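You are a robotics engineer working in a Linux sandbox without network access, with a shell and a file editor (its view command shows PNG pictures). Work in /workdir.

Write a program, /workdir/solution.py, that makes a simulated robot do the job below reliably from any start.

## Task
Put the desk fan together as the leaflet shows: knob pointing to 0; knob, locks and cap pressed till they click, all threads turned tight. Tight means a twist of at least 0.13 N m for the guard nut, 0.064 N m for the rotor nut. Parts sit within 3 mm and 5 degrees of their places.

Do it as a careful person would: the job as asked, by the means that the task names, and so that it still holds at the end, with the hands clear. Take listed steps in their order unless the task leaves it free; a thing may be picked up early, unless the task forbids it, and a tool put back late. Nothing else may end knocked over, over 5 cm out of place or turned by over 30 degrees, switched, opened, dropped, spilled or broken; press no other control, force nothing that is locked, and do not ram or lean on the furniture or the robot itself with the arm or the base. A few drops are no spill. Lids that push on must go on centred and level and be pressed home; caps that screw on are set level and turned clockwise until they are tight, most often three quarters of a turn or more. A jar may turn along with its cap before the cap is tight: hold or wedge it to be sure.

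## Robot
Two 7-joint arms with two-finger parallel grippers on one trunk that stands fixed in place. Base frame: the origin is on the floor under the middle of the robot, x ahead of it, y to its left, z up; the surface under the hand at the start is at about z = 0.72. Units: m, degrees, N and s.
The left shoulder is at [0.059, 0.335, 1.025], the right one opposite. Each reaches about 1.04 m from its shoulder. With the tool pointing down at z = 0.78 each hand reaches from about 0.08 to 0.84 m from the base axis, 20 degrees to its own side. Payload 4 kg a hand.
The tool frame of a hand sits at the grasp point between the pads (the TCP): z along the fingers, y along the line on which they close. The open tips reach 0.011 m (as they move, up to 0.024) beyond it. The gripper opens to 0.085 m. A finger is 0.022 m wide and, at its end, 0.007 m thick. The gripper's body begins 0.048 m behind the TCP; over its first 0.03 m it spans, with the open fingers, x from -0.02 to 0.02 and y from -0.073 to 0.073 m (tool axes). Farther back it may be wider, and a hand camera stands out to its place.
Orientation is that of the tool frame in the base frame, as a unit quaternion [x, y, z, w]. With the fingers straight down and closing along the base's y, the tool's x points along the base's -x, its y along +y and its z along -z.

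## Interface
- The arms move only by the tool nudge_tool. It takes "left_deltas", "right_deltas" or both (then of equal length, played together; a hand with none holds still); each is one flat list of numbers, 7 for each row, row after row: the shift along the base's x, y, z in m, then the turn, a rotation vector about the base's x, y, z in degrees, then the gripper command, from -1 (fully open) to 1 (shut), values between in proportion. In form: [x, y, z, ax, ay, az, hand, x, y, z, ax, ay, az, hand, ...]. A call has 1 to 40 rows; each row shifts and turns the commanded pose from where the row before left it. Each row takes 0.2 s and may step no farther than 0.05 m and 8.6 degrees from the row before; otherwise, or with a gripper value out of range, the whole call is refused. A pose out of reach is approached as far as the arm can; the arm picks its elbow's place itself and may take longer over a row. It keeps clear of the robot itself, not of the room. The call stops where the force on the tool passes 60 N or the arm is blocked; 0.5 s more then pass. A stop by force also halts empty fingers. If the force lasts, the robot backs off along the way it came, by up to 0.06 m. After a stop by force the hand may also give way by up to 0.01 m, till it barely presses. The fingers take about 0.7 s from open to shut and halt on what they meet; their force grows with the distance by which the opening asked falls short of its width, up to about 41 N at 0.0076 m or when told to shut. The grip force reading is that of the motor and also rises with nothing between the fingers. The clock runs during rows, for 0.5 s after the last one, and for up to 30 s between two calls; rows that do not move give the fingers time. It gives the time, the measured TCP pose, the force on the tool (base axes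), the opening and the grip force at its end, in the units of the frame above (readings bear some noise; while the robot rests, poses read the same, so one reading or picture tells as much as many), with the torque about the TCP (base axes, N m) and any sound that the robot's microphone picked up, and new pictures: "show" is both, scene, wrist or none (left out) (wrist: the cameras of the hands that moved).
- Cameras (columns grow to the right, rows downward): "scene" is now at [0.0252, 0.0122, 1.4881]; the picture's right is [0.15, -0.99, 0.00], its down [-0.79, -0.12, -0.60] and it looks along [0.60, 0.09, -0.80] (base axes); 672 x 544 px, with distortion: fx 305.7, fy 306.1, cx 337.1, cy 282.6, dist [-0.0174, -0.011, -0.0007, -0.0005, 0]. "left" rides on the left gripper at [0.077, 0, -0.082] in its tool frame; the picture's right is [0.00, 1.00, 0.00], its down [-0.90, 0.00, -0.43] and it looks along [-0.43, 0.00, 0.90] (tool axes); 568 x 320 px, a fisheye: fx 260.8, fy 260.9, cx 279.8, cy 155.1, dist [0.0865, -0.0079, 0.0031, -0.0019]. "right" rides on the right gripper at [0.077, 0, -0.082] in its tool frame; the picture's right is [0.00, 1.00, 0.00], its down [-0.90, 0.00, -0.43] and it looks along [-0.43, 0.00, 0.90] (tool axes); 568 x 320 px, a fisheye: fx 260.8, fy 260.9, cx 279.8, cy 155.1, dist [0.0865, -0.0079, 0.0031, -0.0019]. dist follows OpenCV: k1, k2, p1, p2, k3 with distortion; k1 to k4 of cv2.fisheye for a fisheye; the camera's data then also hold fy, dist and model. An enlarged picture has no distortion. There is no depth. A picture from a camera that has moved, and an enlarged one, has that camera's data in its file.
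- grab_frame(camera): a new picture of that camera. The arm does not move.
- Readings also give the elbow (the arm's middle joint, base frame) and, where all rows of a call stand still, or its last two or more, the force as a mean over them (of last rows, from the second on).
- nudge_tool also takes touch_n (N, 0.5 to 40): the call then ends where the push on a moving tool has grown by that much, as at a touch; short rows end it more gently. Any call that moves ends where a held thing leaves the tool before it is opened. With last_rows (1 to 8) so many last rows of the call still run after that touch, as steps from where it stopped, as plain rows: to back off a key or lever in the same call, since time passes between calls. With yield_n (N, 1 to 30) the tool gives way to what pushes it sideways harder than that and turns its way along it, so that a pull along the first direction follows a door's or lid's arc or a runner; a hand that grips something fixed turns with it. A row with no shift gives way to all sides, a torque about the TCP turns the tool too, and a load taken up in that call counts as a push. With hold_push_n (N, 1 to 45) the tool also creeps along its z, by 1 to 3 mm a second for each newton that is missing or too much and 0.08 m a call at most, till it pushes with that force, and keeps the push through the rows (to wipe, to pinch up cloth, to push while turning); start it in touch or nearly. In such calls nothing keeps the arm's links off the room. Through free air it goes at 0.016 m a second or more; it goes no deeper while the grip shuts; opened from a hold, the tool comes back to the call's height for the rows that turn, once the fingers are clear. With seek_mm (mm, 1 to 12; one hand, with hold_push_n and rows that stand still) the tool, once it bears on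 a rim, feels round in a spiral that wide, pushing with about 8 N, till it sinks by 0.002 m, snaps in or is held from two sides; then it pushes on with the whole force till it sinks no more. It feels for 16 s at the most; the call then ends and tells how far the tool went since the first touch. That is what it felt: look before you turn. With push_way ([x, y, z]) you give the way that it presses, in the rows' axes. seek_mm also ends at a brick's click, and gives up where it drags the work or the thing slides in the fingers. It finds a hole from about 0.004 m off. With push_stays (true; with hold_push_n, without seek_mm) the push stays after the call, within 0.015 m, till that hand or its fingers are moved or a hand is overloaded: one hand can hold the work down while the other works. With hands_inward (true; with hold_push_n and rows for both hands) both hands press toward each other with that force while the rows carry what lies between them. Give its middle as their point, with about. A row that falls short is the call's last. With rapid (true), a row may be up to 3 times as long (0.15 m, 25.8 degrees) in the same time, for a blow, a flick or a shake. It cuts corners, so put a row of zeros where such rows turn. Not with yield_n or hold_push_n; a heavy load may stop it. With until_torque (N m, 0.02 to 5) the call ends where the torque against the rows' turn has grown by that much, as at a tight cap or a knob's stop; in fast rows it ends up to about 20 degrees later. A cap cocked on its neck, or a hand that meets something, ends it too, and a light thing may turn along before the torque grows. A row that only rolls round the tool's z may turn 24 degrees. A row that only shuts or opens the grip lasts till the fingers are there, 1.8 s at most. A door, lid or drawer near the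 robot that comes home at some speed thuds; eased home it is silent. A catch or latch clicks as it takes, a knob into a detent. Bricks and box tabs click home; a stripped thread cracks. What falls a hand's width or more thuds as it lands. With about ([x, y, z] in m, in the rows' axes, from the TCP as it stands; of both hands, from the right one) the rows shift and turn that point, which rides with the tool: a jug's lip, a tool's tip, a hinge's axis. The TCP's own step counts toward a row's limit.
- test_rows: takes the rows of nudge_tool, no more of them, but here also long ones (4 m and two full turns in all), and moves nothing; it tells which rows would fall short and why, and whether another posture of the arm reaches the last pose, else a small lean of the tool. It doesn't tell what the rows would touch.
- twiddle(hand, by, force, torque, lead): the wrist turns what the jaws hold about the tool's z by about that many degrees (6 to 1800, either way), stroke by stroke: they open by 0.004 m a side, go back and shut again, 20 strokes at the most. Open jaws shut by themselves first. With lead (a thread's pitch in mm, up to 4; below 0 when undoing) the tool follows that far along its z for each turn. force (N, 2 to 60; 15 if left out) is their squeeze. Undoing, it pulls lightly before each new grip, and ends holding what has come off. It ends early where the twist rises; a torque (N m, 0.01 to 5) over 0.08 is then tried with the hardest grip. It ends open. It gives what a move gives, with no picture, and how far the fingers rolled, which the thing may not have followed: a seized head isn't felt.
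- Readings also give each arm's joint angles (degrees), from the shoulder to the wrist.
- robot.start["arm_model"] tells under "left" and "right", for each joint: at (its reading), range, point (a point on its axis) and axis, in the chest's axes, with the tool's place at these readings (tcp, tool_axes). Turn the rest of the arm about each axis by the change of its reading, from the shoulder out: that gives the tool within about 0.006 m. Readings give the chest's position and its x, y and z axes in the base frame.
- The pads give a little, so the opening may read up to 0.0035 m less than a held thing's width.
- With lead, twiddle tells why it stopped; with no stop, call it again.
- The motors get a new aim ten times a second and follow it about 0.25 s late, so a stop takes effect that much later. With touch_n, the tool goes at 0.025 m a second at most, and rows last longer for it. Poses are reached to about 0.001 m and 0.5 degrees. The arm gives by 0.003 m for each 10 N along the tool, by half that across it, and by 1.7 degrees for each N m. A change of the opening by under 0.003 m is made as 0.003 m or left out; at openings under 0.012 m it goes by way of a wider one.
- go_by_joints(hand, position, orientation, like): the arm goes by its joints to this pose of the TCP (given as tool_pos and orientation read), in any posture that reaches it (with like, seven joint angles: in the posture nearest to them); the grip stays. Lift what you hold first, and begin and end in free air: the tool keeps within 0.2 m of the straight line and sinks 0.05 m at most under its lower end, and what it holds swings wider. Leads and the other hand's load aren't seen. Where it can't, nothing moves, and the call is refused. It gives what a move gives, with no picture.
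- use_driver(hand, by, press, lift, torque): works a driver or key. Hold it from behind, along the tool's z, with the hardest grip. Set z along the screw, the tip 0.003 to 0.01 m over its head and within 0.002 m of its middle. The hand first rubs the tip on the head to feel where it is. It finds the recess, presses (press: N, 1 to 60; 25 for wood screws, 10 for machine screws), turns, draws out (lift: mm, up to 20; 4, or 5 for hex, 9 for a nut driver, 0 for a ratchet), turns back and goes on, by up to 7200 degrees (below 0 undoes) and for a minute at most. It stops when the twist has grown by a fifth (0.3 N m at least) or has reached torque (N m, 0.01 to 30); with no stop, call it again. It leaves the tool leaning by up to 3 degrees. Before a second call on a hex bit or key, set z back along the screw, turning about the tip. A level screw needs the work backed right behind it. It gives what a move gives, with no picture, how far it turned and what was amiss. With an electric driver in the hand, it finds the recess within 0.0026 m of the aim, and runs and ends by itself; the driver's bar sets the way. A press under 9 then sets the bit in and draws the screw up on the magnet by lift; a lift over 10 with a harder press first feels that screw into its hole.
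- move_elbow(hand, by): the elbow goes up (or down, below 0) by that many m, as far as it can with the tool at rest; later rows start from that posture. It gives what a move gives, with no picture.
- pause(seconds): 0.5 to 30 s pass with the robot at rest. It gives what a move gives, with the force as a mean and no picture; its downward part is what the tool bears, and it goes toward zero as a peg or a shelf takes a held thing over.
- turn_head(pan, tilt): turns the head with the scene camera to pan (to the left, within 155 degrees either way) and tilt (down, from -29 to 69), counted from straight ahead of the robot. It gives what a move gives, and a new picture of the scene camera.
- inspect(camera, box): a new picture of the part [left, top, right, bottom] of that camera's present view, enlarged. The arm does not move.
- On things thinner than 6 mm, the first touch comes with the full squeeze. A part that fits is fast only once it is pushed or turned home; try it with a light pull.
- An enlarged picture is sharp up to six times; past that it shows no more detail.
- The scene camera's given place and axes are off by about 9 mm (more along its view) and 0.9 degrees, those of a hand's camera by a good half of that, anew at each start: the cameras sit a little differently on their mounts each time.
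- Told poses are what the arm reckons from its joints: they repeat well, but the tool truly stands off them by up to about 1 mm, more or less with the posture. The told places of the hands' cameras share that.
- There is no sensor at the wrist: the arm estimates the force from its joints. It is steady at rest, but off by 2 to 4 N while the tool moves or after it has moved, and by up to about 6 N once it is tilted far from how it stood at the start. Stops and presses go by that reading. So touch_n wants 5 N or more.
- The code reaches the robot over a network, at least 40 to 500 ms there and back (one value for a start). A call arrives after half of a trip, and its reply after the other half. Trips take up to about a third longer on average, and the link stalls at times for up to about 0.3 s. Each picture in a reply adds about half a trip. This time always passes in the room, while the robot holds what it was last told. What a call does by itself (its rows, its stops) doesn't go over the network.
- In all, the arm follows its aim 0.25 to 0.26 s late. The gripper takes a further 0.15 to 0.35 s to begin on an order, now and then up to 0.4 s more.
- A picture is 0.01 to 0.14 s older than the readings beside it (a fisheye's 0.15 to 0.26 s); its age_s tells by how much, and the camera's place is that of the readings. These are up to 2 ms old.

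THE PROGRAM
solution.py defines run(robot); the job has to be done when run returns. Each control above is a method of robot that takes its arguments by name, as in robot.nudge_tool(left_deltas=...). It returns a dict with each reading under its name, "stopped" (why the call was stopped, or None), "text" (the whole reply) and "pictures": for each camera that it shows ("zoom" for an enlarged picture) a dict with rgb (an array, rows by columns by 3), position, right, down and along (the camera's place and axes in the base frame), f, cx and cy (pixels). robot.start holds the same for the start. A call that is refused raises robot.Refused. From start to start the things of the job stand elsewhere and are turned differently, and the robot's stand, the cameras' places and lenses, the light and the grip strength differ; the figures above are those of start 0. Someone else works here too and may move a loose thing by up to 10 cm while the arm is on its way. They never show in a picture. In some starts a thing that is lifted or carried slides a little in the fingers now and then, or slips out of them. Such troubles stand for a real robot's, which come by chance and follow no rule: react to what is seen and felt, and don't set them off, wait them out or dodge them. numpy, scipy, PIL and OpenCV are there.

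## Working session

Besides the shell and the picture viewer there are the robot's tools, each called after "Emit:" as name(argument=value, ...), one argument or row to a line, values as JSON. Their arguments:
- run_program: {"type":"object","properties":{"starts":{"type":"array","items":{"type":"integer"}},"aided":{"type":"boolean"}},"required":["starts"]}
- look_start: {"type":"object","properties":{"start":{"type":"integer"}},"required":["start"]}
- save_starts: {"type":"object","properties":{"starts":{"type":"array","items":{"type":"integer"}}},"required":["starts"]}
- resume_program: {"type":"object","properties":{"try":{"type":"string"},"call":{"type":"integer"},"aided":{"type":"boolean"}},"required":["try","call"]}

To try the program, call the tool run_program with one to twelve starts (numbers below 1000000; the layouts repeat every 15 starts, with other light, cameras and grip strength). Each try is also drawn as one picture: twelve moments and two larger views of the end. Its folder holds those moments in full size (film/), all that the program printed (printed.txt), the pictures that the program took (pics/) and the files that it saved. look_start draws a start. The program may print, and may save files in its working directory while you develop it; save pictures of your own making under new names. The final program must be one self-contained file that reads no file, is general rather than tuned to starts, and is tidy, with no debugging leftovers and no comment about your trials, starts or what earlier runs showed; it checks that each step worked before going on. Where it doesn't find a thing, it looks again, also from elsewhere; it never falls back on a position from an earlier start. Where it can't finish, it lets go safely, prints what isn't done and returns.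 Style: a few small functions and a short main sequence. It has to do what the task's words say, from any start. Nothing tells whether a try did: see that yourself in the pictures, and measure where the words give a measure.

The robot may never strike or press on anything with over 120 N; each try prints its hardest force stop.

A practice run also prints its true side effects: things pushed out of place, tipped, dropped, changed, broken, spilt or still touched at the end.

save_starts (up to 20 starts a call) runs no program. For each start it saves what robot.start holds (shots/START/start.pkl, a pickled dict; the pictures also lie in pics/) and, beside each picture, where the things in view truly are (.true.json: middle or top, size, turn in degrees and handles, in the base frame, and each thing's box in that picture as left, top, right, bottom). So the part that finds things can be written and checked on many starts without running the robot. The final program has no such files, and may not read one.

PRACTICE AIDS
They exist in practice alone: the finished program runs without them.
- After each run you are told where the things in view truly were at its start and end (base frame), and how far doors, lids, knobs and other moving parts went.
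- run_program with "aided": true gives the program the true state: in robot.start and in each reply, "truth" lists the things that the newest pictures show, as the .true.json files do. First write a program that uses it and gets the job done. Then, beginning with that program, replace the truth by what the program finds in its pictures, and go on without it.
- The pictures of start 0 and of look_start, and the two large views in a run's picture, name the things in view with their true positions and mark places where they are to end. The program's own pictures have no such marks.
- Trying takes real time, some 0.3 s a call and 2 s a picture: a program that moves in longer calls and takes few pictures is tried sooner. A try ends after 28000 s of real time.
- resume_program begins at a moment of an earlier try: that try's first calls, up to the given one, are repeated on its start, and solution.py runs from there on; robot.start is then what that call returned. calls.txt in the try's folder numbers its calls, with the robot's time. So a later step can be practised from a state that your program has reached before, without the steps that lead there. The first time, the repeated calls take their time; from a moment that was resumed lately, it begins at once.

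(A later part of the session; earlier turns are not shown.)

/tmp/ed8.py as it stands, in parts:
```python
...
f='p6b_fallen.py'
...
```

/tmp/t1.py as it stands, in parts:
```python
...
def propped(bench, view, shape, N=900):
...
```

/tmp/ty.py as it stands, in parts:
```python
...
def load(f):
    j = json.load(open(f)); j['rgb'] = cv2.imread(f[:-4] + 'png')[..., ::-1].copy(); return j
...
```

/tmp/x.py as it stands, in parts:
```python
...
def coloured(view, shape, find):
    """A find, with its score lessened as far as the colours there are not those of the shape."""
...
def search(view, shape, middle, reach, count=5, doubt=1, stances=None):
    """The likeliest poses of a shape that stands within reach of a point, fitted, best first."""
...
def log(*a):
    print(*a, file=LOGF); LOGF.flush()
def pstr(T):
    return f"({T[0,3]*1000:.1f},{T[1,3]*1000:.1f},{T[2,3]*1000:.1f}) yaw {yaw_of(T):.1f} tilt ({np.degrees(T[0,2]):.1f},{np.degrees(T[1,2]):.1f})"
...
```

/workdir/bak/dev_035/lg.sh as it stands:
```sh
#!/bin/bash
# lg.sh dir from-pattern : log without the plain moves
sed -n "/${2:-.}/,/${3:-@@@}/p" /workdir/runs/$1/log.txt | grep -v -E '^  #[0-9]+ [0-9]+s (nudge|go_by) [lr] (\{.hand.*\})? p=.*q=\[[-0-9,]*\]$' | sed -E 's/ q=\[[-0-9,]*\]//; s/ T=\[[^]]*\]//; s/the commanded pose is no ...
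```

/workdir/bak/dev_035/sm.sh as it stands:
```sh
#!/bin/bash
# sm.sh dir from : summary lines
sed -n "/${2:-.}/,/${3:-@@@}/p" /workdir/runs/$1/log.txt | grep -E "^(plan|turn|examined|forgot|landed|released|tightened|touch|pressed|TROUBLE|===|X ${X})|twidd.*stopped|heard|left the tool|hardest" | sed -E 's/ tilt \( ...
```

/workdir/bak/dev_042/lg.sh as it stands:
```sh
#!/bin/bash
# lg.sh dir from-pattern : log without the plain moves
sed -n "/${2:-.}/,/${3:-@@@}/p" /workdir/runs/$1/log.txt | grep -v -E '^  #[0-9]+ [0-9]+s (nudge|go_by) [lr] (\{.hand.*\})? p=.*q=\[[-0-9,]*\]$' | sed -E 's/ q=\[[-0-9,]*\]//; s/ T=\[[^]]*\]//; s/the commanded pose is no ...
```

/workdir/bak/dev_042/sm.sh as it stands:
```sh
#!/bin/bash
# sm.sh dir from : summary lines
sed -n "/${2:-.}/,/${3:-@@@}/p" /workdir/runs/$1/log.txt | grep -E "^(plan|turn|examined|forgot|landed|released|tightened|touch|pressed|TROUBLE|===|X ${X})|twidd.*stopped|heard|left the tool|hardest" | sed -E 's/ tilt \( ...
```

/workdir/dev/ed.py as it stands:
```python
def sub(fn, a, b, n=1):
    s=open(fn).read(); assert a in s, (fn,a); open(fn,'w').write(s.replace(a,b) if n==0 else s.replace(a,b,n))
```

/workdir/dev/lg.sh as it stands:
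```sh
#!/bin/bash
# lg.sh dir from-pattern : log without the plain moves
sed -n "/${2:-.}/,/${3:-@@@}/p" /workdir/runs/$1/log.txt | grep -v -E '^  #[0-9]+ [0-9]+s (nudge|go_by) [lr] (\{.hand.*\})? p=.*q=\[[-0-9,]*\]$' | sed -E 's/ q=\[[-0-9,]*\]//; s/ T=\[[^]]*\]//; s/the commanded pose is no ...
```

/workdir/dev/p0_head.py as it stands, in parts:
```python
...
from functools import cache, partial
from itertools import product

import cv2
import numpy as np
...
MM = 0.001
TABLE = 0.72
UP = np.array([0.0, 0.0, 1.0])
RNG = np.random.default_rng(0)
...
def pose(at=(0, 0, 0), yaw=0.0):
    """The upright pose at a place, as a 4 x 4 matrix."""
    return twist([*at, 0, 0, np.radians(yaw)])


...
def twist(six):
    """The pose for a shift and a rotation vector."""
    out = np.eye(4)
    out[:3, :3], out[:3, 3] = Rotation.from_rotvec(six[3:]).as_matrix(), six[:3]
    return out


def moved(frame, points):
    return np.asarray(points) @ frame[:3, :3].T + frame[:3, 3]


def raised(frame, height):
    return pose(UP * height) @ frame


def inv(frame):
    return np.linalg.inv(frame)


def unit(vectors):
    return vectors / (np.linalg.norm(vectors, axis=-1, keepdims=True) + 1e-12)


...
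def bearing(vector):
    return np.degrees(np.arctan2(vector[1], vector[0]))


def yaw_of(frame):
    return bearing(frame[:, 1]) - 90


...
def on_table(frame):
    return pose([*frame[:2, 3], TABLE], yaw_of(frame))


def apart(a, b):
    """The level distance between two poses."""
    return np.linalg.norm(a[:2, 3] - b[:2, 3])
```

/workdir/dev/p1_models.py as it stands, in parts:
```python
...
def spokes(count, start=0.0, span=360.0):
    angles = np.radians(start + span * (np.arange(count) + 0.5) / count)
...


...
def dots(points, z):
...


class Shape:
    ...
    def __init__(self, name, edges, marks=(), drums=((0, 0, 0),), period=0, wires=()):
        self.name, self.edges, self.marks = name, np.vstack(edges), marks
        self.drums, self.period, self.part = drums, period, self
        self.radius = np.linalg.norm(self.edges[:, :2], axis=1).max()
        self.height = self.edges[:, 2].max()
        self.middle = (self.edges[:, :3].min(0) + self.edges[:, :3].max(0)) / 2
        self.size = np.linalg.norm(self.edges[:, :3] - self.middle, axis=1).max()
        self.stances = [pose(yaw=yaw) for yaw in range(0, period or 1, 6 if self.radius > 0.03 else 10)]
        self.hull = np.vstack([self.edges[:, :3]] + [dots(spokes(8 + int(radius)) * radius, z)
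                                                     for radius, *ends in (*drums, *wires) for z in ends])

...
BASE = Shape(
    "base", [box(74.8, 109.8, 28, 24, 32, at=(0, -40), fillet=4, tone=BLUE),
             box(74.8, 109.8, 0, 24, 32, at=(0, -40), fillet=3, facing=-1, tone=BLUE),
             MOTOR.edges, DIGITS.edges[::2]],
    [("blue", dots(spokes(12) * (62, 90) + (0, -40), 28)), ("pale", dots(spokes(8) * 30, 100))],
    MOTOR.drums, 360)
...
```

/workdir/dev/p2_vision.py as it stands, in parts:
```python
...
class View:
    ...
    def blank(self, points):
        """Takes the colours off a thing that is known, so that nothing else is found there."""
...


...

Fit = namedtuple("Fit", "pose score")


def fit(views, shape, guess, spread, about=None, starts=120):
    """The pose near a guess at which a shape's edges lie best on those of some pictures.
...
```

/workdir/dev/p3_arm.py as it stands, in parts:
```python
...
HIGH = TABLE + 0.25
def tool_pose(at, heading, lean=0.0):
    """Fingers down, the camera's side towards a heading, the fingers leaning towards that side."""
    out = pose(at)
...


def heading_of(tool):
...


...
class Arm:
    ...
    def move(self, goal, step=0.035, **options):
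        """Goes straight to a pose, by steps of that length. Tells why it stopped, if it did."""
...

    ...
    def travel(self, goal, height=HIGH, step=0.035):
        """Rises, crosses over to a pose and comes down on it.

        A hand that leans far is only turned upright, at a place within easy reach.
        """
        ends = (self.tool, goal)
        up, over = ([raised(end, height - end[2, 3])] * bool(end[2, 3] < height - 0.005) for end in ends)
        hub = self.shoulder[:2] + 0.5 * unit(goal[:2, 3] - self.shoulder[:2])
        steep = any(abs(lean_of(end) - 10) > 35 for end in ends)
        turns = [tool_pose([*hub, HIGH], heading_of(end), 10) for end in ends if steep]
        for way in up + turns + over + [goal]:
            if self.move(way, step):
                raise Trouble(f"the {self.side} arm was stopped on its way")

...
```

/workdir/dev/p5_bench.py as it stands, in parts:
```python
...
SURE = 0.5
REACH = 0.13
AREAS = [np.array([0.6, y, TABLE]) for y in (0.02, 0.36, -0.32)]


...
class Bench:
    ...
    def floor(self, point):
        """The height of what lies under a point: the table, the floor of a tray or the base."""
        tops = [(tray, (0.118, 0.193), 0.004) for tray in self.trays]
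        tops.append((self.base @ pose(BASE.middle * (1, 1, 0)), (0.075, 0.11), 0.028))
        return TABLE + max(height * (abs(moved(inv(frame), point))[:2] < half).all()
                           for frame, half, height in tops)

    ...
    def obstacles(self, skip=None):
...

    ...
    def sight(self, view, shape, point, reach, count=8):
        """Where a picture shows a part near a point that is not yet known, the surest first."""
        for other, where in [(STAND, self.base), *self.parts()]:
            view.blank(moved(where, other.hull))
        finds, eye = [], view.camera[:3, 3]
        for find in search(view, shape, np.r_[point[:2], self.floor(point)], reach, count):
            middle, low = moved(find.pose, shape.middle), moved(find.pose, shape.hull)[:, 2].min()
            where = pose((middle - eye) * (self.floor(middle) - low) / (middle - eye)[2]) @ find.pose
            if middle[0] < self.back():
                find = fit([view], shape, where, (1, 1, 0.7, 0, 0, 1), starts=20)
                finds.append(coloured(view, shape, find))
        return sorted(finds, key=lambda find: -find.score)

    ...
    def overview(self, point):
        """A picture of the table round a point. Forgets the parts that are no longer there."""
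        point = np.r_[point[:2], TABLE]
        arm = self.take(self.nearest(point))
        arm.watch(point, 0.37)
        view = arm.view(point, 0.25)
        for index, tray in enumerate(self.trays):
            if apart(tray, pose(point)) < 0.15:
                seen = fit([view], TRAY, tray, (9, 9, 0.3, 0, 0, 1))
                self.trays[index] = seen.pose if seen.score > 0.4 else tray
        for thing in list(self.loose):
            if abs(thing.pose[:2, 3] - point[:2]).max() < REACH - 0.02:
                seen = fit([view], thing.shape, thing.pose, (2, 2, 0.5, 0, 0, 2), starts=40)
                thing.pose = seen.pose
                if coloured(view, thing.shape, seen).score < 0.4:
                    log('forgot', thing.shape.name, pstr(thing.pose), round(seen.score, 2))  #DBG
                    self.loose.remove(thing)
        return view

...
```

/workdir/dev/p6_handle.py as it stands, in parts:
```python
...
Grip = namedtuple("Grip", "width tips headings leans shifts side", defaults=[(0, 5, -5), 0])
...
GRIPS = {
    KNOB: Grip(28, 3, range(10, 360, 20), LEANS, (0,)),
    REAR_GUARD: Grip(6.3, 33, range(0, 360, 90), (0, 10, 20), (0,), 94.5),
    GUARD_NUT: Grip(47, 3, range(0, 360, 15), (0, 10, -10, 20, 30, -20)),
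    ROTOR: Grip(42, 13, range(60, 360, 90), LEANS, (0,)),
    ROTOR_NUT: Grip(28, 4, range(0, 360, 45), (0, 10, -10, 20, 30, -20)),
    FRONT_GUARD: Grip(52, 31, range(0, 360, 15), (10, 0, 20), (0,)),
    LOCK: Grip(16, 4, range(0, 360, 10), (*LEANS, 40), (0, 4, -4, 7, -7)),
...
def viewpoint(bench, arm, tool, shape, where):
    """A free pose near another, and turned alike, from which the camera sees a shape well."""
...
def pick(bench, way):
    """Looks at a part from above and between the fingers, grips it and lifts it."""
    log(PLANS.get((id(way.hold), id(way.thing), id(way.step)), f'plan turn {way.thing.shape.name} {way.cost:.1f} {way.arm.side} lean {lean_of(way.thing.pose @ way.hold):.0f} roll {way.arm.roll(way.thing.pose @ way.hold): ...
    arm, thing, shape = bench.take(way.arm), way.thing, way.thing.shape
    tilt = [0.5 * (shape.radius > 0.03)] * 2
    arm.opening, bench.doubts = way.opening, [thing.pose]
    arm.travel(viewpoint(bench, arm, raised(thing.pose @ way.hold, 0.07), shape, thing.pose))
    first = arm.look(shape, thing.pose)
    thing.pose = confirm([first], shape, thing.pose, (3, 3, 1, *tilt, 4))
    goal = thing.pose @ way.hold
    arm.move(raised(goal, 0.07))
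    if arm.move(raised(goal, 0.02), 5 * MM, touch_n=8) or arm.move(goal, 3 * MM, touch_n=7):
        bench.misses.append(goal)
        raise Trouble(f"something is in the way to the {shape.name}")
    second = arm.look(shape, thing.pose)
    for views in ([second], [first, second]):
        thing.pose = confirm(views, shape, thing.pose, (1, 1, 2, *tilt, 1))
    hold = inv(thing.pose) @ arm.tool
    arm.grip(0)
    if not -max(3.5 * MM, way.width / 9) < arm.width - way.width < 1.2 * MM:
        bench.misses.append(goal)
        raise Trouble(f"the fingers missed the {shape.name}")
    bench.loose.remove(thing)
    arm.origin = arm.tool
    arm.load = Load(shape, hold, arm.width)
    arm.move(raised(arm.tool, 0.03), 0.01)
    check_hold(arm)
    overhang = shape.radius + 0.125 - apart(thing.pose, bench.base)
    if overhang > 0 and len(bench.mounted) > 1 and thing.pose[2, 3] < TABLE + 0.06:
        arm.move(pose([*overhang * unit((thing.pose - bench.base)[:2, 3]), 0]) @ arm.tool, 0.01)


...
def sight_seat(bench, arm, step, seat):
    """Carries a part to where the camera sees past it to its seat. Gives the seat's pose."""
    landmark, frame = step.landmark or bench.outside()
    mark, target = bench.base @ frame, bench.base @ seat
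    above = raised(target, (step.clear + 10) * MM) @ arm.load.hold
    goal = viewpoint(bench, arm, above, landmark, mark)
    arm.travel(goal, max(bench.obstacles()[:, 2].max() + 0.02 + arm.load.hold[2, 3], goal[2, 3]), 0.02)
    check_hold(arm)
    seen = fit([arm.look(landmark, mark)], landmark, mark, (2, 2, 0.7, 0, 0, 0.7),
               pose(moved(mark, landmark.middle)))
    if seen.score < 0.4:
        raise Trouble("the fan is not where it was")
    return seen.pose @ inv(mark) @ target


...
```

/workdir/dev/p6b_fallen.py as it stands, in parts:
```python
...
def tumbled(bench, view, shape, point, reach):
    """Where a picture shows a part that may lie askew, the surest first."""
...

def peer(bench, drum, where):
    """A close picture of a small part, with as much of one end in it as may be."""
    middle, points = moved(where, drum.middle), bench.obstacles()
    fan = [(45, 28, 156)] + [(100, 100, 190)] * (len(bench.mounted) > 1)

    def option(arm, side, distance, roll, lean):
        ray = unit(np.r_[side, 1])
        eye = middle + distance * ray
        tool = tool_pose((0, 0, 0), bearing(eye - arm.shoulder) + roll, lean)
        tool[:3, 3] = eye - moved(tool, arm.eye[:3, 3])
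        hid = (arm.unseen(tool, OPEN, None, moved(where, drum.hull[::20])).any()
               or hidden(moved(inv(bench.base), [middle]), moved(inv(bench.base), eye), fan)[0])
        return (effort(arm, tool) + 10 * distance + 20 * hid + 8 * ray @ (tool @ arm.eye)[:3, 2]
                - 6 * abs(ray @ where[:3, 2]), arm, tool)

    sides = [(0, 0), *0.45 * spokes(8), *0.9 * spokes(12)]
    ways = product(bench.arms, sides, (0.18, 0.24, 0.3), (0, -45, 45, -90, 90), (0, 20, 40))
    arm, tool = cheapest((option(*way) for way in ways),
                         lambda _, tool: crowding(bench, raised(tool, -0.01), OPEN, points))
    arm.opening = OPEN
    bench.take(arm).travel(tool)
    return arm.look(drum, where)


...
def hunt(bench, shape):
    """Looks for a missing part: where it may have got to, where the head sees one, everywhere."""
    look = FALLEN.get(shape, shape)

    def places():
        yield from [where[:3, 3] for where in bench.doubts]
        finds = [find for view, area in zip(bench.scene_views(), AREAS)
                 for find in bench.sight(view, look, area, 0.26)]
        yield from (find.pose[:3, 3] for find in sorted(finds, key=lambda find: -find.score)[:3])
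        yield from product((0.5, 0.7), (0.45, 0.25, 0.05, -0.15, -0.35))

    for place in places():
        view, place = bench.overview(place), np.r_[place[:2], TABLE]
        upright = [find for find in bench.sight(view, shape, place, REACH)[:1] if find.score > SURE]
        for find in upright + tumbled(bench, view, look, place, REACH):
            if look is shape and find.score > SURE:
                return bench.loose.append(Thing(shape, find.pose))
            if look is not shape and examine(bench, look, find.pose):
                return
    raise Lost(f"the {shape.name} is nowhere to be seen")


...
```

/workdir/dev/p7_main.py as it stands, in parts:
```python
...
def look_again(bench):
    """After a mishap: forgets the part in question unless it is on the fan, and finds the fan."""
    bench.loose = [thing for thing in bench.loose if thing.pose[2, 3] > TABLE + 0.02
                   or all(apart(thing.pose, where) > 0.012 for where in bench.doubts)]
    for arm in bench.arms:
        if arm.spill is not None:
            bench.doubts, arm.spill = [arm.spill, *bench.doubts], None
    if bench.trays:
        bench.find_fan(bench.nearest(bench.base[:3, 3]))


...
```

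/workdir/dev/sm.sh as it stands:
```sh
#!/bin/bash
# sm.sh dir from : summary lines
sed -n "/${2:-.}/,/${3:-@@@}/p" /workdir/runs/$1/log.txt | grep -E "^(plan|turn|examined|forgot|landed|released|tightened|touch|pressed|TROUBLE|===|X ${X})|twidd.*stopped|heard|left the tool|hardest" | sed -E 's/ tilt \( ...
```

View /tmp/m.png

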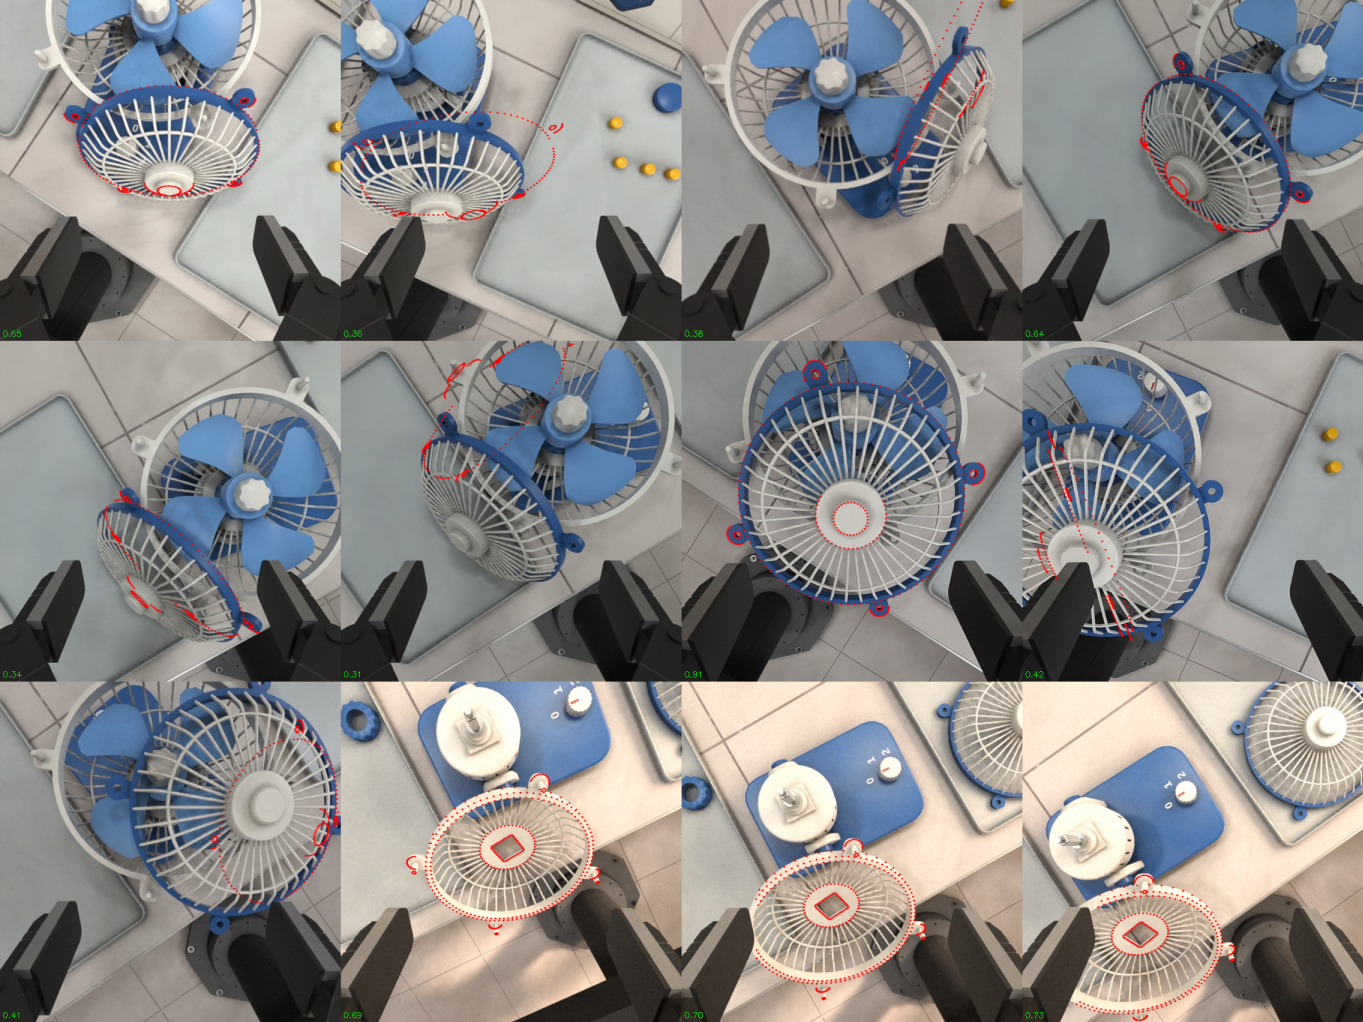

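```bash
cd /workdir/dev; python3 - <<'EOF'
from ed import sub
sub('p1_models.py',"self.drums, self.period, self.part = drums, period, self","self.drums, self.period, self.wires, self.part = drums, period, wires, self")
sub('p5_bench.py',"REACH = 0.13\n","REACH = 0.13\nALOFT = TABLE + 0.06\n")
sub('p5_bench.py','''        """The height of what lies under a point: the table, the floor of a tray or the base."""
        tops = [(tray, (0.118, 0.193), 0.004) for tray in self.trays]
        tops.append((self.base @ pose(BASE.middle * (1, 1, 0)), (0.075, 0.11), 0.028))
''','''        """The height of what lies under a point: the table, a tray, the base or a guard's wires."""
        tops = [(tray, (0.118, 0.193), 0.004) for tray in self.trays]
        tops.append((self.base @ pose(BASE.middle * (1, 1, 0)), (0.075, 0.11), 0.028))
        tops += [(self.base, 0.085, seat[2, 3] + shape.wires[-1][1] * MM)
                 for shape, seat in self.mounted if shape.wires and point[2] > ALOFT]
''')
sub('p5_bench.py','''            view.blank(moved(where, other.hull))
''','''            if point[2] < ALOFT or apart(where, self.base) > 0.01:
                view.blank(moved(where, other.hull))
''')
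sub('p5_bench.py','''        """A picture of the table round a point. Forgets the parts that are no longer there."""
        point = np.r_[point[:2], TABLE]
''','''        """A picture of what lies round a point. Forgets the parts that are no longer there."""
''')
sub('p6_handle.py',"Grip(52, 31, range(0, 360, 15), (10, 0, 20), (0,))","Grip(52, 31, range(0, 360, 15), (10, 0, 20, 30), (0,))")
sub('p6_handle.py','''    arm.opening, bench.doubts = way.opening, [thing.pose]
    arm.travel(viewpoint(bench, arm, raised(thing.pose @ way.hold, 0.07), shape, thing.pose))
''','''    axis = thing.pose[:3, 2] if shape in GRIPS else UP
    over = lambda height: pose(axis * height) @ thing.pose @ way.hold
    arm.opening, bench.doubts = way.opening, [thing.pose]
    arm.travel(viewpoint(bench, arm, over(0.07), shape, thing.pose), bench.ceiling())
''')
sub('p6_handle.py','''    goal = thing.pose @ way.hold
    arm.move(raised(goal, 0.07))
    if arm.move(raised(goal, 0.02), 5 * MM, touch_n=8) or''','''    goal = over(0)
    arm.move(over(0.07))
    if arm.move(over(0.02), 5 * MM, touch_n=8) or''')
sub('p6_handle.py',"thing.pose[2, 3] < TABLE + 0.06:","thing.pose[2, 3] < ALOFT:")
sub('p6_handle.py',", bench.ceiling())",")")
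sub('p6_handle.py','''    arm.travel(goal, max(bench.obstacles()[:, 2].max() + 0.02 + arm.load.hold[2, 3], goal[2, 3]), 0.02)
''','''    hanging = arm.tool[2, 3] - moved(arm.tool @ inv(arm.load.hold), step.shape.hull)[:, 2].min()
    height = bench.obstacles()[:, 2].max() + 0.02 + max(hanging, arm.load.hold[2, 3])
    arm.travel(goal, max(height, goal[2, 3]), 0.02)
''')
sub('p3_arm.py',"tool_pose([*hub, HIGH], heading_of(end), 10)","tool_pose([*hub, max(height, HIGH)], heading_of(end), 10)")
sub('p6b_fallen.py','''def peer(bench''','''def propped(bench, view, shape, point):
    """Where a picture shows a large part that leans on the fan or lies on it, towards a point."""
    side = pose(bench.base[:3, 3], bearing(point - bench.base[:3, 3]))
    top, leaning, lying = bench.obstacles()[:, 2].max() - TABLE, [], []
    for way, slope, yaw, sag in RNG.random((500, 4)):
        steep, flat = (pose(yaw=yaw_of(side) + span * (way - 0.5)) @ twist([0, 0, 0, 0, most * slope, 0])
                       @ pose(yaw=90 * yaw) for span, most in ((100, 1.3), (360, 0.55)))
        leaning.append(raised(steep, -moved(steep, shape.hull)[:, 2].min()))
        lying.append(raised(flat, top - 0.055 * sag))
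    finds = []
    for away, stances in ((0.13, leaning), (0.04, lying)):
        for find in search(view, shape, moved(side, (away, 0, 0)), 0.07, 4, 8, stances):
            find = max((fit([view], shape, find.pose @ turn, (3, 3, 8, 4, 4, 3), starts=12)
                        for turn in shape.stances), key=score_of)
            find = fit([view], shape, find.pose, (2, 2, 4, 2, 2, 2))
            if unit(moved(inv(find.pose), view.camera[:3, 3]))[2] > 0.3:
                finds.append(coloured(view, shape, find))
    log('propped', shape.name, *[(pstr(f.pose), round(float(f.score), 2)) for f in sorted(finds, key=score_of, reverse=True)[:3]])  #DBG
    return sorted(finds, key=score_of, reverse=True)


def peer(bench''')
sub('p6b_fallen.py',"[(100, 100, 190)] * (len(bench.mounted) > 1)","[(100, 100, 190)] * bool(len(bench.mounted) > 1 and middle[2] < ALOFT)")
sub('p6b_fallen.py','''        yield from [where[:3, 3] for where in bench.doubts]
''','''        yield from [on_table(where)[:3, 3] for where in bench.doubts]
''')
sub('p6b_fallen.py','''        yield from (find.pose[:3, 3] for find in sorted(finds, key=lambda find: -find.score)[:3])
        yield from product((0.5, 0.7), (0.45, 0.25, 0.05, -0.15, -0.35))

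    for place in places():
        view, place = bench.overview(place), np.r_[place[:2], TABLE]
        upright = [find for find in bench.sight(view, shape, place, REACH)[:1] if find.score > SURE]
        for find in upright + tumbled(bench, view, look, place, REACH):
''','''        yield from (on_table(find.pose)[:3, 3] for find in sorted(finds, key=lambda find: -find.score)[:3])
        yield from sorted(moved(bench.base, dots(spokes(6) * (50 + shape.radius / MM), 100)),
                          key=lambda place: sum(apart(pose(place), where) for where in bench.doubts[:1]))
        yield from np.array([*product((0.5, 0.7), (0.45, 0.25, 0.05, -0.15, -0.35), [TABLE])])

    for place in places():
        view = bench.overview(place)
        upright = [find for find in bench.sight(view, shape, place, REACH)[:1] if find.score > SURE]
        askew = (propped(bench, view, shape, place) if look is shape and place[2] > ALOFT
                 else tumbled(bench, view, look, place, REACH))
        for find in upright + askew:
''')
sub('p6b_fallen.py','where the head sees one, everywhere.','where the head sees one, on the fan,\n    everywhere.\n    ')
sub('p2_vision.py','''Fit = namedtuple("Fit", "pose score")
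''','''Fit = namedtuple("Fit", "pose score")
score_of = attrgetter("score")
''')
sub('p0_head.py',"from itertools import product\n","from itertools import product\nfrom operator import attrgetter\n")
sub('p7_main.py','''    bench.loose = [thing for thing in bench.loose if thing.pose[2, 3] > TABLE + 0.02
                   or all(apart(thing.pose, where) > 0.012 for where in bench.doubts)]
''','''    for thing in list(bench.loose):
        if any(apart(thing.pose, where) < 0.012 for where in bench.doubts):
            if thing.pose[2, 3] > TABLE + 0.02:
                bench.overview(thing.pose[:3, 3])
            else:
                bench.loose.remove(thing)
''')
sub('p7_main.py','forgets the part in question unless it is on the fan, and finds the fan','forgets the part in question unless it shows on the fan; finds the fan')
EOF
./b.sh
```

```text
(no output)
```

Emit:
resume_program(
  try="042_start306",
  call=325,
)

```text
start 306: the program ran to its end; ended at 1641 s after 349 calls; force stops 0; side effects: none; picture: runs/043_start306/film.png
truly, at the start (base frame, m): desk fan base middle [0.564, 0.043, 0.798], turned -77.0 degrees; rear fan guard middle [0.498, 0.299, 0.753], turned -86.0 degrees; fan rotor middle [0.693, 0.349, 0.737], turned -41.0 degrees; front fan guard middle [0.494, -0.229, 0.748], turned -89.0 degrees; speed knob middle [0.728, -0.155, 0.732], turned 0.0 degrees; guard nut middle [0.658, 0.223, 0.731], turned -86.0 degrees; rotor nut middle [0.732, 0.229, 0.732], turned -86.0 degrees; guard lock middle [0.626, -0.232, 0.731], turned 68.0 degrees; guard lock middle [0.635, -0.272, 0.731], turned -20.0 degrees; guard lock middle [0.674, -0.202, 0.731], turned 163.0 degrees; guard lock middle [0.644, -0.306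, 0.731], turned -89.0 degrees; centre cap middle [0.74, -0.256, 0.73], turned -121.0 degrees; rotor draining tray middle [0.586, 0.305, 0.726], turned -86.0 degrees; guard draining tray middle [0.582, -0.227, 0.726], turned -89.0 degrees
truly, at the end (base frame, m): desk fan base middle [0.564, 0.043, 0.798], turned -77.0 degrees; rear fan guard middle [0.603, 0.052, 0.849], turned -77.0 degrees; fan rotor middle [0.603, 0.052, 0.855], turned -78.0 degrees; front fan guard middle [0.604, 0.052, 0.888], turned 13.0 degrees; speed knob middle [0.485, 0.025, 0.757], turned -77.0 degrees; guard nut middle [0.603, 0.052, 0.832], turned 157.0 degrees; rotor nut middle [0.603, 0.052, 0.876], turned -108.0 degrees; guard lock middle [0.546, -0.038, 0.877], turned 123.0 degrees; guard lock middle [0.694, -0.005, 0.877], turned -27.0 degrees; guard lock middle [0.66, 0.143, 0.877], turned 104.0 degrees; guard lock middle [0.513, 0.109, 0.877], turned -121.0 degrees; centre cap middle [0.604, 0.052, 0.913], turned -79.0 degrees; cabinet top panel middle [0.484, -0.765, 0.74], turned -94.0 degrees; right pink door pivot pin middle [0.658, 0.749, 0.866], slid to -0.0 (shut 0.0, open 0.008); rotor draining tray middle [0.586, 0.305, 0.726], turned -86.0 degrees
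truly, parts that move: right pink door pivot pin slides from 0 (shut) to 8 (open) mm: -0 at the start, -0 to -0 on the way, -0 at the end; right orange cabinet door turns from 0 (shut) to 150 (open) degrees: 0 at the start, 0 to 0 on the way, 0 at the end
Trying again: the part slipped out of the fingers.
The fan is put together.
```

```bash
cd /workdir/dev; W=200 ./lg.sh 043_start306 . "=== s5" | grep -v "^fit" | cut -c1-230; grep -c . /workdir/runs/043_start306/log.txt; W=130 ./sm.sh 043_start306 "=== s5" | grep -B3 -A6 TROUBLE
```

```text
resumed ((0.001599999999999956), '/workdir/runs/042_start306/state_drop325.pkl')
tumbled front guard ('(511.8,-61.4,719.7) yaw 76.0 tilt (0.0,0.0)', 0.17) ('(456.9,-11.4,725.5) yaw 31.6 tilt (-4.1,-1.6)', 0.16) ('(463.4,147.6,719.9) yaw 46.9 tilt (2.4,2.4)', 0.17) ('(602.7,193.0,7
tumbled front guard ('(533.4,-102.8,720.1) yaw 4.3 tilt (0.0,0.0)', 0.18) ('(488.8,-99.0,720.3) yaw 72.1 tilt (0.0,0.0)', 0.17) ('(431.9,-317.4,724.0) yaw 33.8 tilt (0.0,0.0)', 0.15) ('(419.5,-141.4,7
  #334 969s turn_ r {'pan': 0,'tilt': 50} p=[379.9,-500.0,1040.5] h=-29.9 F=[-0.4,-1.2,0.7] w=84.8 g=0.1
tumbled front guard ('(459.8,-4.0,720.1) yaw 35.3 tilt (0.0,0.0)', 0.23) ('(498.7,-73.3,720.1) yaw 72.1 tilt (0.0,0.0)', 0.17) ('(538.7,-100.3,722.8) yaw 68.4 tilt (1.3,1.9)', 0.2) ('(593.6,-93.9,720.
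tumbled front guard ('(794.0,-218.4,720.2) yaw 33.9 tilt (0.0,0.0)', 0.16)
tumbled front guard ('(797.8,-247.8,720.0) yaw 29.9 tilt (0.0,0.0)', 0.18) ('(794.8,-222.3,718.5) yaw 34.6 tilt (1.5,-0.1)', 0.19)
propped front guard ('(508.1,-26.8,803.2) yaw -142.4 tilt (-41.3,-27.0)', 0.61) ('(545.7,-16.0,842.0) yaw -68.4 tilt (-14.8,-23.7)', 0.3) ('(461.8,36.6,813.1) yaw 37.3 tilt (-27.0,-39.5)', 0.28)
plan front guard cost 0.06 left open 66 lean 10 roll -26 25 strain 0.00 0.00 room 21.9 16.1 seat yaw 0 at (508.1,-26.8,803.2) yaw -142.4 tilt (-41.3,-27.0)
  #352 1010s nudge l {'touch_n': 8} p=[453.9,-59.3,840.8] h=-68.6 F=[1.0,0.6,-1.2] w=66.0 g=0.1
  #353 1012s nudge l {'touch_n': 7} p=[467.8,-49.1,831.5] h=-68.9 F=[1.5,-0.1,-1.3] w=66.0 g=0.0
  #364 1030s nudge l {'touch_n': 6} p=[598.3,52.3,938.8] h=0.7 F=[0.5,0.4,-0.7] w=50.8 g=40.0
  #366 1032s nudge l {'touch_n': 6} p=[598.3,53.1,935.7] h=0.8 F=[0.6,0.7,-1.2] w=50.8 g=40.1
  #367 1035s nudge l {'touch_n': 6} p=[598.4,52.3,919.6] h=0.7 F=[0.5,-0.1,2.8] w=50.8 g=40.1
landed front guard (0, 0) 0.3 off [ 0.2 -0.5]
released front guard (0.4,-0.1,0.2) yaw 0.1 tilt (0.0,-0.1)
fan front guard (603.0,52.3,864.2) yaw -77.2 tilt (0.0,0.0) 0.78
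=== s5 call 375 t=1041
plan lock cost 0.03 right open 30 lean 20 roll -6 27 strain 0.00 0.00 room 4.1 4.5 seat yaw -225 at (635.0,-271.7,724.0) yaw -0.0 tilt (0.0,0.0)
  #382 1087s nudge r {'touch_n': 8} p=[626.4,-272.2,775.0] h=0.2 F=[1.4,-0.4,-0.9] w=30.4 g=0.0
  #383 1090s nudge r {'touch_n': 7} p=[626.7,-271.5,754.9] h=-0.2 F=[0.8,-0.3,-0.2] w=30.4 g=0.0
  #388 1096s nudge r  p=[626.5,-270.9,940.8] h=-0.2 F=[0.6,-0.3,0.2] w=0.0 g=29.4 heard: thud stopped in row 8 (right hand): the held thing left the tool; 
TROUBLE the part slipped out of the fingers 388
fan front guard (603.2,53.0,864.4) yaw -77.1 tilt (0.0,0.0) 0.76
tumbled lock ('(672.7,-202.9,739.6) yaw -179.9 tilt (3.1,5.3)', 0.0) ('(625.9,-232.5,738.2) yaw -180.2 tilt (-1.3,3.7)', 0.0) ('(643.3,-306.4,737.9) yaw -180.0 tilt (0.8,-3.0)', 0.0)
tumbled lock ('(673.0,-203.0,739.8) yaw -179.9 tilt (3.2,5.4)', 0.0) ('(643.8,-307.5,723.8) yaw -0.1 tilt (-1.0,3.6)', 0.0) ('(626.1,-232.5,738.1) yaw -180.0 tilt (-1.2,4.1)', 0.0)
  #404 1126s turn_ r {'pan': 0,'tilt': 50} p=[380.5,-500.1,1039.3] h=-30.1 F=[1.1,-0.2,0.9] w=85.2 g=0.1
tumbled lock ('(479.0,-266.4,731.5) yaw 22.6 tilt (52.2,22.0)', 0.89)
tumbled lock ('(479.2,-265.4,729.9) yaw 22.3 tilt (53.0,21.7)', 0.82)
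tumbled lock ('(488.4,-269.9,731.0) yaw -249.7 tilt (-19.8,53.7)', 0.86)
tumbled lock ('(486.2,-260.7,722.4) yaw 0.4 tilt (-2.9,-7.9)', 0.87)
examined lock (485.5,-262.7,736.7) yaw -179.6 tilt (2.9,7.9) tilt 172 score 0.87 ring 0.58 end 0.84 False
tumbled lock ('(492.5,-259.8,729.7) yaw -157.7 tilt (-53.0,-21.7)', 0.83)
tumbled lock ('(488.4,-269.8,731.1) yaw -249.9 tilt (-19.7,53.7)', 0.86)
tumbled lock ('(488.5,-268.1,729.7) yaw -249.2 tilt (-20.2,53.5)', 0.79)
examined lock (483.4,-254.6,729.0) yaw -69.2 tilt (20.2,-53.5) tilt 87 score 0.79 ring 0.19 end -0.67 False
plan turn lock 0.7 right lean -20 roll -79 width 16 at (483.4,-254.6,729.0) yaw -69.2 tilt (20.2,-53.5)
  #446 1217s nudge r {'touch_n': 8} p=[486.3,-264.1,770.2] h=-67.6 F=[1.2,1.0,1.1] w=28.4 g=0.0
  #447 1219s nudge r {'touch_n': 7} p=[486.5,-264.6,751.0] h=-68.0 F=[1.6,0.2,2.0] w=28.4 g=0.1
turn 83 to lean 63 roll 41 room 10 (580.6,-183.1,731.4) yaw 57.0 tilt (2.2,2.7)
  #457 1241s nudge r {'touch_n': 6} p=[569.8,-199.0,744.7] h=56.3 F=[1.6,-0.6,3.6] w=14.8 g=40.5
tumbled lock ('(577.7,-187.3,738.4) yaw -180.0 tilt (0.0,-0.0)', 0.92)
examined lock (577.7,-187.3,724.0) yaw -0.0 tilt (0.0,0.0) tilt 0 score 0.92 ring 0.18 end -1.00 True
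plan lock cost 0.04 right open 30 lean 20 roll -10 27 strain 0.00 0.00 room 20.9 4.5 seat yaw -225 at (626.1,-232.2,724.0) yaw -0.0 tilt (0.0,0.0)
  #470 1294s nudge r {'touch_n': 8} p=[618.1,-233.1,775.5] h=0.0 F=[1.9,-1.5,2.6] w=29.9 g=0.1
  #471 1297s nudge r {'touch_n': 7} p=[618.8,-234.3,755.2] h=0.0 F=[1.4,-1.0,1.5] w=29.9 g=0.2
  #482 1312s nudge r {'touch_n': 6} p=[541.4,-45.9,915.9] h=57.5 F=[1.5,-0.2,0.2] w=14.8 g=41.1
  #484 1314s nudge r {'touch_n': 6} p=[542.0,-45.8,912.5] h=58.0 F=[0.5,-0.4,0.9] w=14.8 g=40.8
  #485 1316s nudge r {'touch_n': 6} p=[541.8,-45.0,902.3] h=57.9 F=[-0.2,-1.0,1.0] w=14.8 g=40.6 stopped in row 8 (right hand): the force on the tool changed by as much as was asked; the commanded pos
landed lock (0, 0) 1.0 off [-0.1  0.3]
released lock (0.4,0.6,1.2) yaw 0.1 tilt (-0.2,-0.1)
  #495 1328s nudge r {'touch_n': 6} p=[545.7,-38.5,909.0] h=31.3 F=[-0.1,0.0,6.1] w=0.0 g=31.1
touch lock -0.5 lean 0
  #498 1332s nudge r  p=[545.6,-38.7,907.6] h=31.4 F=[-2.9,-0.8,17.9] w=0.0 g=31.3 heard: snap
pressed lock [-0.  -0.3 -1.9] [-3. -1. 17.] N clicks 1
fan front guard (602.8,52.0,864.3) yaw -77.3 tilt (0.0,0.0) 0.77
=== s6 call 503 t=1338
plan lock cost 0.34 right open 30 lean 20 roll -3 -77 strain 0.00 0.19 room 10.4 4.5 seat yaw 45 at (643.6,-306.9,724.0) yaw -0.0 tilt (0.0,0.0)
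  #508 1374s nudge r {'touch_n': 8} p=[634.7,-308.1,775.0] h=-0.0 F=[1.4,-0.4,0.2] w=29.9 g=0.0
  #509 1376s nudge r {'touch_n': 7} p=[636.2,-308.4,754.7] h=-0.1 F=[1.2,0.0,0.9] w=29.9 g=0.0
  #520 1394s nudge r {'touch_n': 6} p=[505.1,113.7,913.9] h=-32.4 F=[0.3,-0.2,0.2] w=16.0 g=40.4
  #522 1395s nudge r {'touch_n': 6} p=[505.7,113.7,910.5] h=-32.3 F=[1.1,-0.3,1.4] w=16.0 g=41.0
  #523 1398s nudge r {'touch_n': 6} p=[505.9,113.7,901.2] h=-32.3 F=[1.5,-2.0,5.9] w=16.0 g=40.7
landed lock (0, 0) 1.1 off [0.2 0.2]
released lock (0.3,0.3,1.2) yaw -0.0 tilt (-0.3,0.0)
  #534 1413s nudge r {'touch_n': 6} p=[512.6,109.0,909.0] h=44.0 F=[1.0,-1.9,2.0] w=0.0 g=31.0 stopped in row 8 (right hand): the force on the tool changed by as much as was asked; the commanded pose 
touch lock -0.5 lean 0
  #538 1417s nudge r  p=[512.1,109.0,907.9] h=44.0 F=[-1.3,-1.7,15.1] w=0.0 g=30.8 heard: snap
pressed lock [-0.6  0.1 -1.6] [-2. -0. 15.] N clicks 1
fan front guard (602.8,51.9,864.2) yaw -77.2 tilt (0.0,0.0) 0.76
=== s7 call 543 t=1424
plan lock cost 0.41 left open 30 lean 20 roll -15 -4 strain 0.00 0.00 room 22.9 4.1 seat yaw -255 at (577.7,-187.3,724.0) yaw -0.0 tilt (0.0,0.0)
  #550 1458s nudge l {'touch_n': 8} p=[575.0,-183.7,774.0] h=-59.5 F=[-0.1,-1.1,0.2] w=30.4 g=0.1
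  #551 1460s nudge l {'touch_n': 7} p=[575.5,-182.3,754.9] h=-60.0 F=[0.9,-1.3,0.8] w=30.4 g=0.0
  #562 1475s nudge l {'touch_n': 6} p=[689.3,-1.7,914.0] h=-32.5 F=[1.4,-1.5,-0.9] w=16.0 g=41.2
  #564 1477s nudge l {'touch_n': 6} p=[689.4,-1.7,910.7] h=-32.4 F=[0.0,-0.8,0.1] w=16.0 g=40.5
  #565 1479s nudge l {'touch_n': 6} p=[689.2,-1.6,901.9] h=-31.9 F=[0.1,-0.3,1.0] w=16.0 g=41.4 stopped in row 8 (left hand): the force on the tool changed by as much as was asked; the commanded pose 
landed lock (0, 0) 2.1 off [ 0.3 -0. ]
released lock (0.2,-0.2,1.8) yaw 0.4 tilt (-0.3,0.4)
  #575 1490s nudge l {'touch_n': 6} p=[694.2,-4.5,911.5] h=-27.9 F=[-0.6,-0.9,2.7] w=0.0 g=31.1
touch lock -0.6 lean 20
  #581 1497s nudge l  p=[693.8,-4.1,910.1] h=-27.8 F=[-1.4,1.4,18.8] w=0.0 g=30.4 heard: snap
pressed lock [-0.5  1.  -2. ] [-1.  1. 19.] N clicks 1
fan front guard (602.9,52.4,864.3) yaw -77.2 tilt (0.0,0.0) 0.72
=== s8 call 586 t=1504
plan lock cost 0.77 left open 30 lean 30 roll 11 -76 strain 0.00 0.17 room 28.6 3.9 seat yaw 15 at (673.4,-201.9,723.9) yaw -0.0 tilt (0.0,0.0)
  #591 1517s nudge l {'touch_n': 8} p=[664.8,-197.1,774.9] h=-29.9 F=[0.6,-0.3,-0.3] w=30.4 g=0.1
  #592 1520s nudge l {'touch_n': 7} p=[663.6,-198.3,755.7] h=-29.9 F=[1.2,0.3,-0.6] w=30.4 g=0.1
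  #603 1536s nudge l {'touch_n': 6} p=[660.7,155.8,914.6] h=-91.8 F=[0.6,-1.3,0.3] w=15.1 g=40.7
  #605 1538s nudge l {'touch_n': 6} p=[660.2,153.9,912.3] h=-92.1 F=[0.4,-0.4,-0.6] w=15.1 g=40.9
  #606 1540s nudge l {'touch_n': 6} p=[660.7,154.6,902.3] h=-92.2 F=[0.4,-0.7,4.5] w=15.1 g=41.6
landed lock (0, 0) 1.1 off [0.3 0. ]
released lock (0.2,0.2,1.1) yaw -0.2 tilt (-0.5,0.2)
  #617 1556s nudge l {'touch_n': 6} p=[659.5,143.2,909.3] h=-17.6 F=[1.8,-0.1,1.6] w=0.0 g=31.2 stopped in row 9 (left hand): the force on the tool changed by as much as was asked; the commanded pose 
touch lock -0.3 lean 0
  #622 1561s nudge l  p=[660.0,143.2,907.7] h=-17.6 F=[-0.6,1.5,17.9] w=0.0 g=30.6 heard: snap
pressed lock [ 0.3  0.1 -1.9] [-1.  1. 19.] N clicks 1
fan front guard (603.1,52.4,863.8) yaw -77.2 tilt (0.0,0.0) 0.73
=== s9 call 627 t=1568
plan cap cost 0.37 right open 56 lean 10 roll -7 7 strain 0.00 0.00 room 11.5 3.1 seat yaw -240 at (739.3,-256.6,724.0) yaw 0.0 tilt (0.0,0.0)
  #634 1584s nudge r {'touch_n': 8} p=[735.7,-259.2,768.3] h=-0.1 F=[0.5,-0.1,1.2] w=56.4 g=0.1
  #635 1587s nudge r {'touch_n': 7} p=[735.9,-259.3,749.8] h=-0.1 F=[0.9,-1.9,0.6] w=56.4 g=0.0
  #645 1603s nudge r {'touch_n': 6} p=[600.2,49.6,945.1] h=42.7 F=[0.6,0.0,0.6] w=42.0 g=39.9
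  #647 1604s nudge r {'touch_n': 6} p=[600.0,49.8,942.2] h=42.6 F=[0.0,-0.7,0.3] w=42.0 g=40.6
  #648 1607s nudge r {'touch_n': 6} p=[600.6,49.6,933.3] h=42.7 F=[1.1,-0.4,4.8] w=42.0 g=41.1
landed cap (0, 0) 0.3 off [0.1 0. ]
released cap (0.3,-0.1,0.5) yaw 0.1 tilt (0.1,0.0)
  #658 1618s nudge r {'touch_n': 6} p=[608.3,55.6,945.4] h=35.5 F=[1.2,-0.6,1.6] w=0.0 g=22.9 stopped in row 9 (right hand): the force on the tool changed by as much as was asked; the commanded pose n
touch cap 0.1 lean 10
  #666 1627s nudge r  p=[607.4,55.2,944.2] h=35.6 F=[-1.0,-2.7,27.3] w=0.0 g=30.6 heard: snap
pressed cap [-0.4 -0.4 -1.1] [-3. -1. 27.] N clicks 1
fan front guard (602.5,52.0,863.9) yaw -77.2 tilt (0.0,0.0) 0.74
=== s10 call 670 t=1631
547
=== s5 call 375 t=1041
plan lock cost 0.03 right open 30 lean 20 roll -6 27 room 4.1 4.5 seat yaw -225 at (635.0,-271.7,724.0) yaw -0.0
  #388 1096s nudge r   heard: thud stopped in row 8 (right hand): the held thing left the tool; the commanded pose is now the meas
TROUBLE the part slipped out of the fingers 388
examined lock (485.5,-262.7,736.7) yaw -179.6 tilt (2.9,7.9) tilt 172 score 0.87 ring 0.58 end 0.84 False
examined lock (483.4,-254.6,729.0) yaw -69.2 tilt (20.2,-53.5) tilt 87 score 0.79 ring 0.19 end -0.67 False
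plan turn lock 0.7 right lean -20 roll -79 width 16 at (483.4,-254.6,729.0) yaw -69.2 tilt (20.2,-53.5)
turn 83 to lean 63 roll 41 room 10 (580.6,-183.1,731.4) yaw 57.0 tilt (2.2,2.7)
examined lock (577.7,-187.3,724.0) yaw -0.0 tilt 0 score 0.92 ring 0.18 end -1.00 True
plan lock cost 0.04 right open 30 lean 20 roll -10 27 room 20.9 4.5 seat yaw -225 at (626.1,-232.2,724.0) yaw -0.0
```

Emit:
resume_program(
  try="042_start310",
  call=312,
)

```text
start 310: the program ran to its end; ended at 1272 s after 252 calls; force stops 0; side effects: none; picture: runs/044_start310/film.png
truly, at the start (base frame, m): desk fan base middle [0.607, -0.009, 0.798], turned 94.0 degrees; rear fan guard middle [0.552, 0.22, 0.753], turned -90.0 degrees; fan rotor middle [0.75, 0.255, 0.737], turned -45.0 degrees; front fan guard middle [0.562, -0.322, 0.748], turned -92.0 degrees; speed knob middle [0.785, -0.316, 0.732], turned -119.0 degrees; guard nut middle [0.705, 0.132, 0.731], turned -90.0 degrees; rotor nut middle [0.78, 0.132, 0.732], turned -90.0 degrees; guard lock middle [0.691, -0.268, 0.731], turned 169.0 degrees; guard lock middle [0.723, -0.316, 0.731], turned 123.0 degrees; guard lock middle [0.731, -0.245, 0.731], turned -96.0 degrees; guard lock middle [0.695, -0.426, 0.731], turned -122.0 degrees; centre cap middle [0.788, -0.413, 0.73], turned 51.0 degrees; guard draining tray middle [0.65, -0.325, 0.726], turned -92.0 degrees; rotor draining tray middle [0.64, 0.22, 0.726], turned -90.0 degrees
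truly, at the end (base frame, m): desk fan base middle [0.605, -0.009, 0.798], turned 94.0 degrees; rear fan guard middle [0.566, -0.011, 0.849], turned -86.0 degrees; fan rotor middle [0.565, -0.011, 0.855], turned -86.0 degrees; front fan guard middle [0.566, -0.011, 0.888], turned -86.0 degrees; speed knob middle [0.687, -0.003, 0.757], turned 94.0 degrees; guard nut middle [0.566, -0.011, 0.832], turned -61.0 degrees; rotor nut middle [0.566, -0.011, 0.876], turned -68.0 degrees; guard lock middle [0.636, 0.069, 0.877], turned -139.0 degrees; guard lock middle [0.646, -0.082, 0.877], turned 78.0 degrees; guard lock middle [0.485, 0.059, 0.877], turned -149.0 degrees; guard lock middle [0.495, -0.092, 0.877], turned 18.0 degrees; centre cap middle [0.566, -0.011, 0.913], turned 129.0 degrees
truly, parts that move: right orange cabinet door turns from 0 (shut) to 150 (open) degrees: 0 at the start, 0 to 0 on the way, 0 at the end; left orange cabinet door turns from 0 (shut) to 150 (open) degrees: 0 at the start, 0 to 0 on the way, 0 at the end; right pink door handle screw turns from 0 (shut) to 720 (open) degrees: 0 at the start, 0 to 0 on the way, 0 at the end; right pink door pivot pin slides from 0 (shut) to 8 (open) mm: -0 at the start, -0 to -0 on the way, -0 at the end; left teal door pivot pin slides from 0 (shut) to 8 (open) mm: -0 at the start, -0 to -0 on the way, -0 at the end
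The fan is put together.
```

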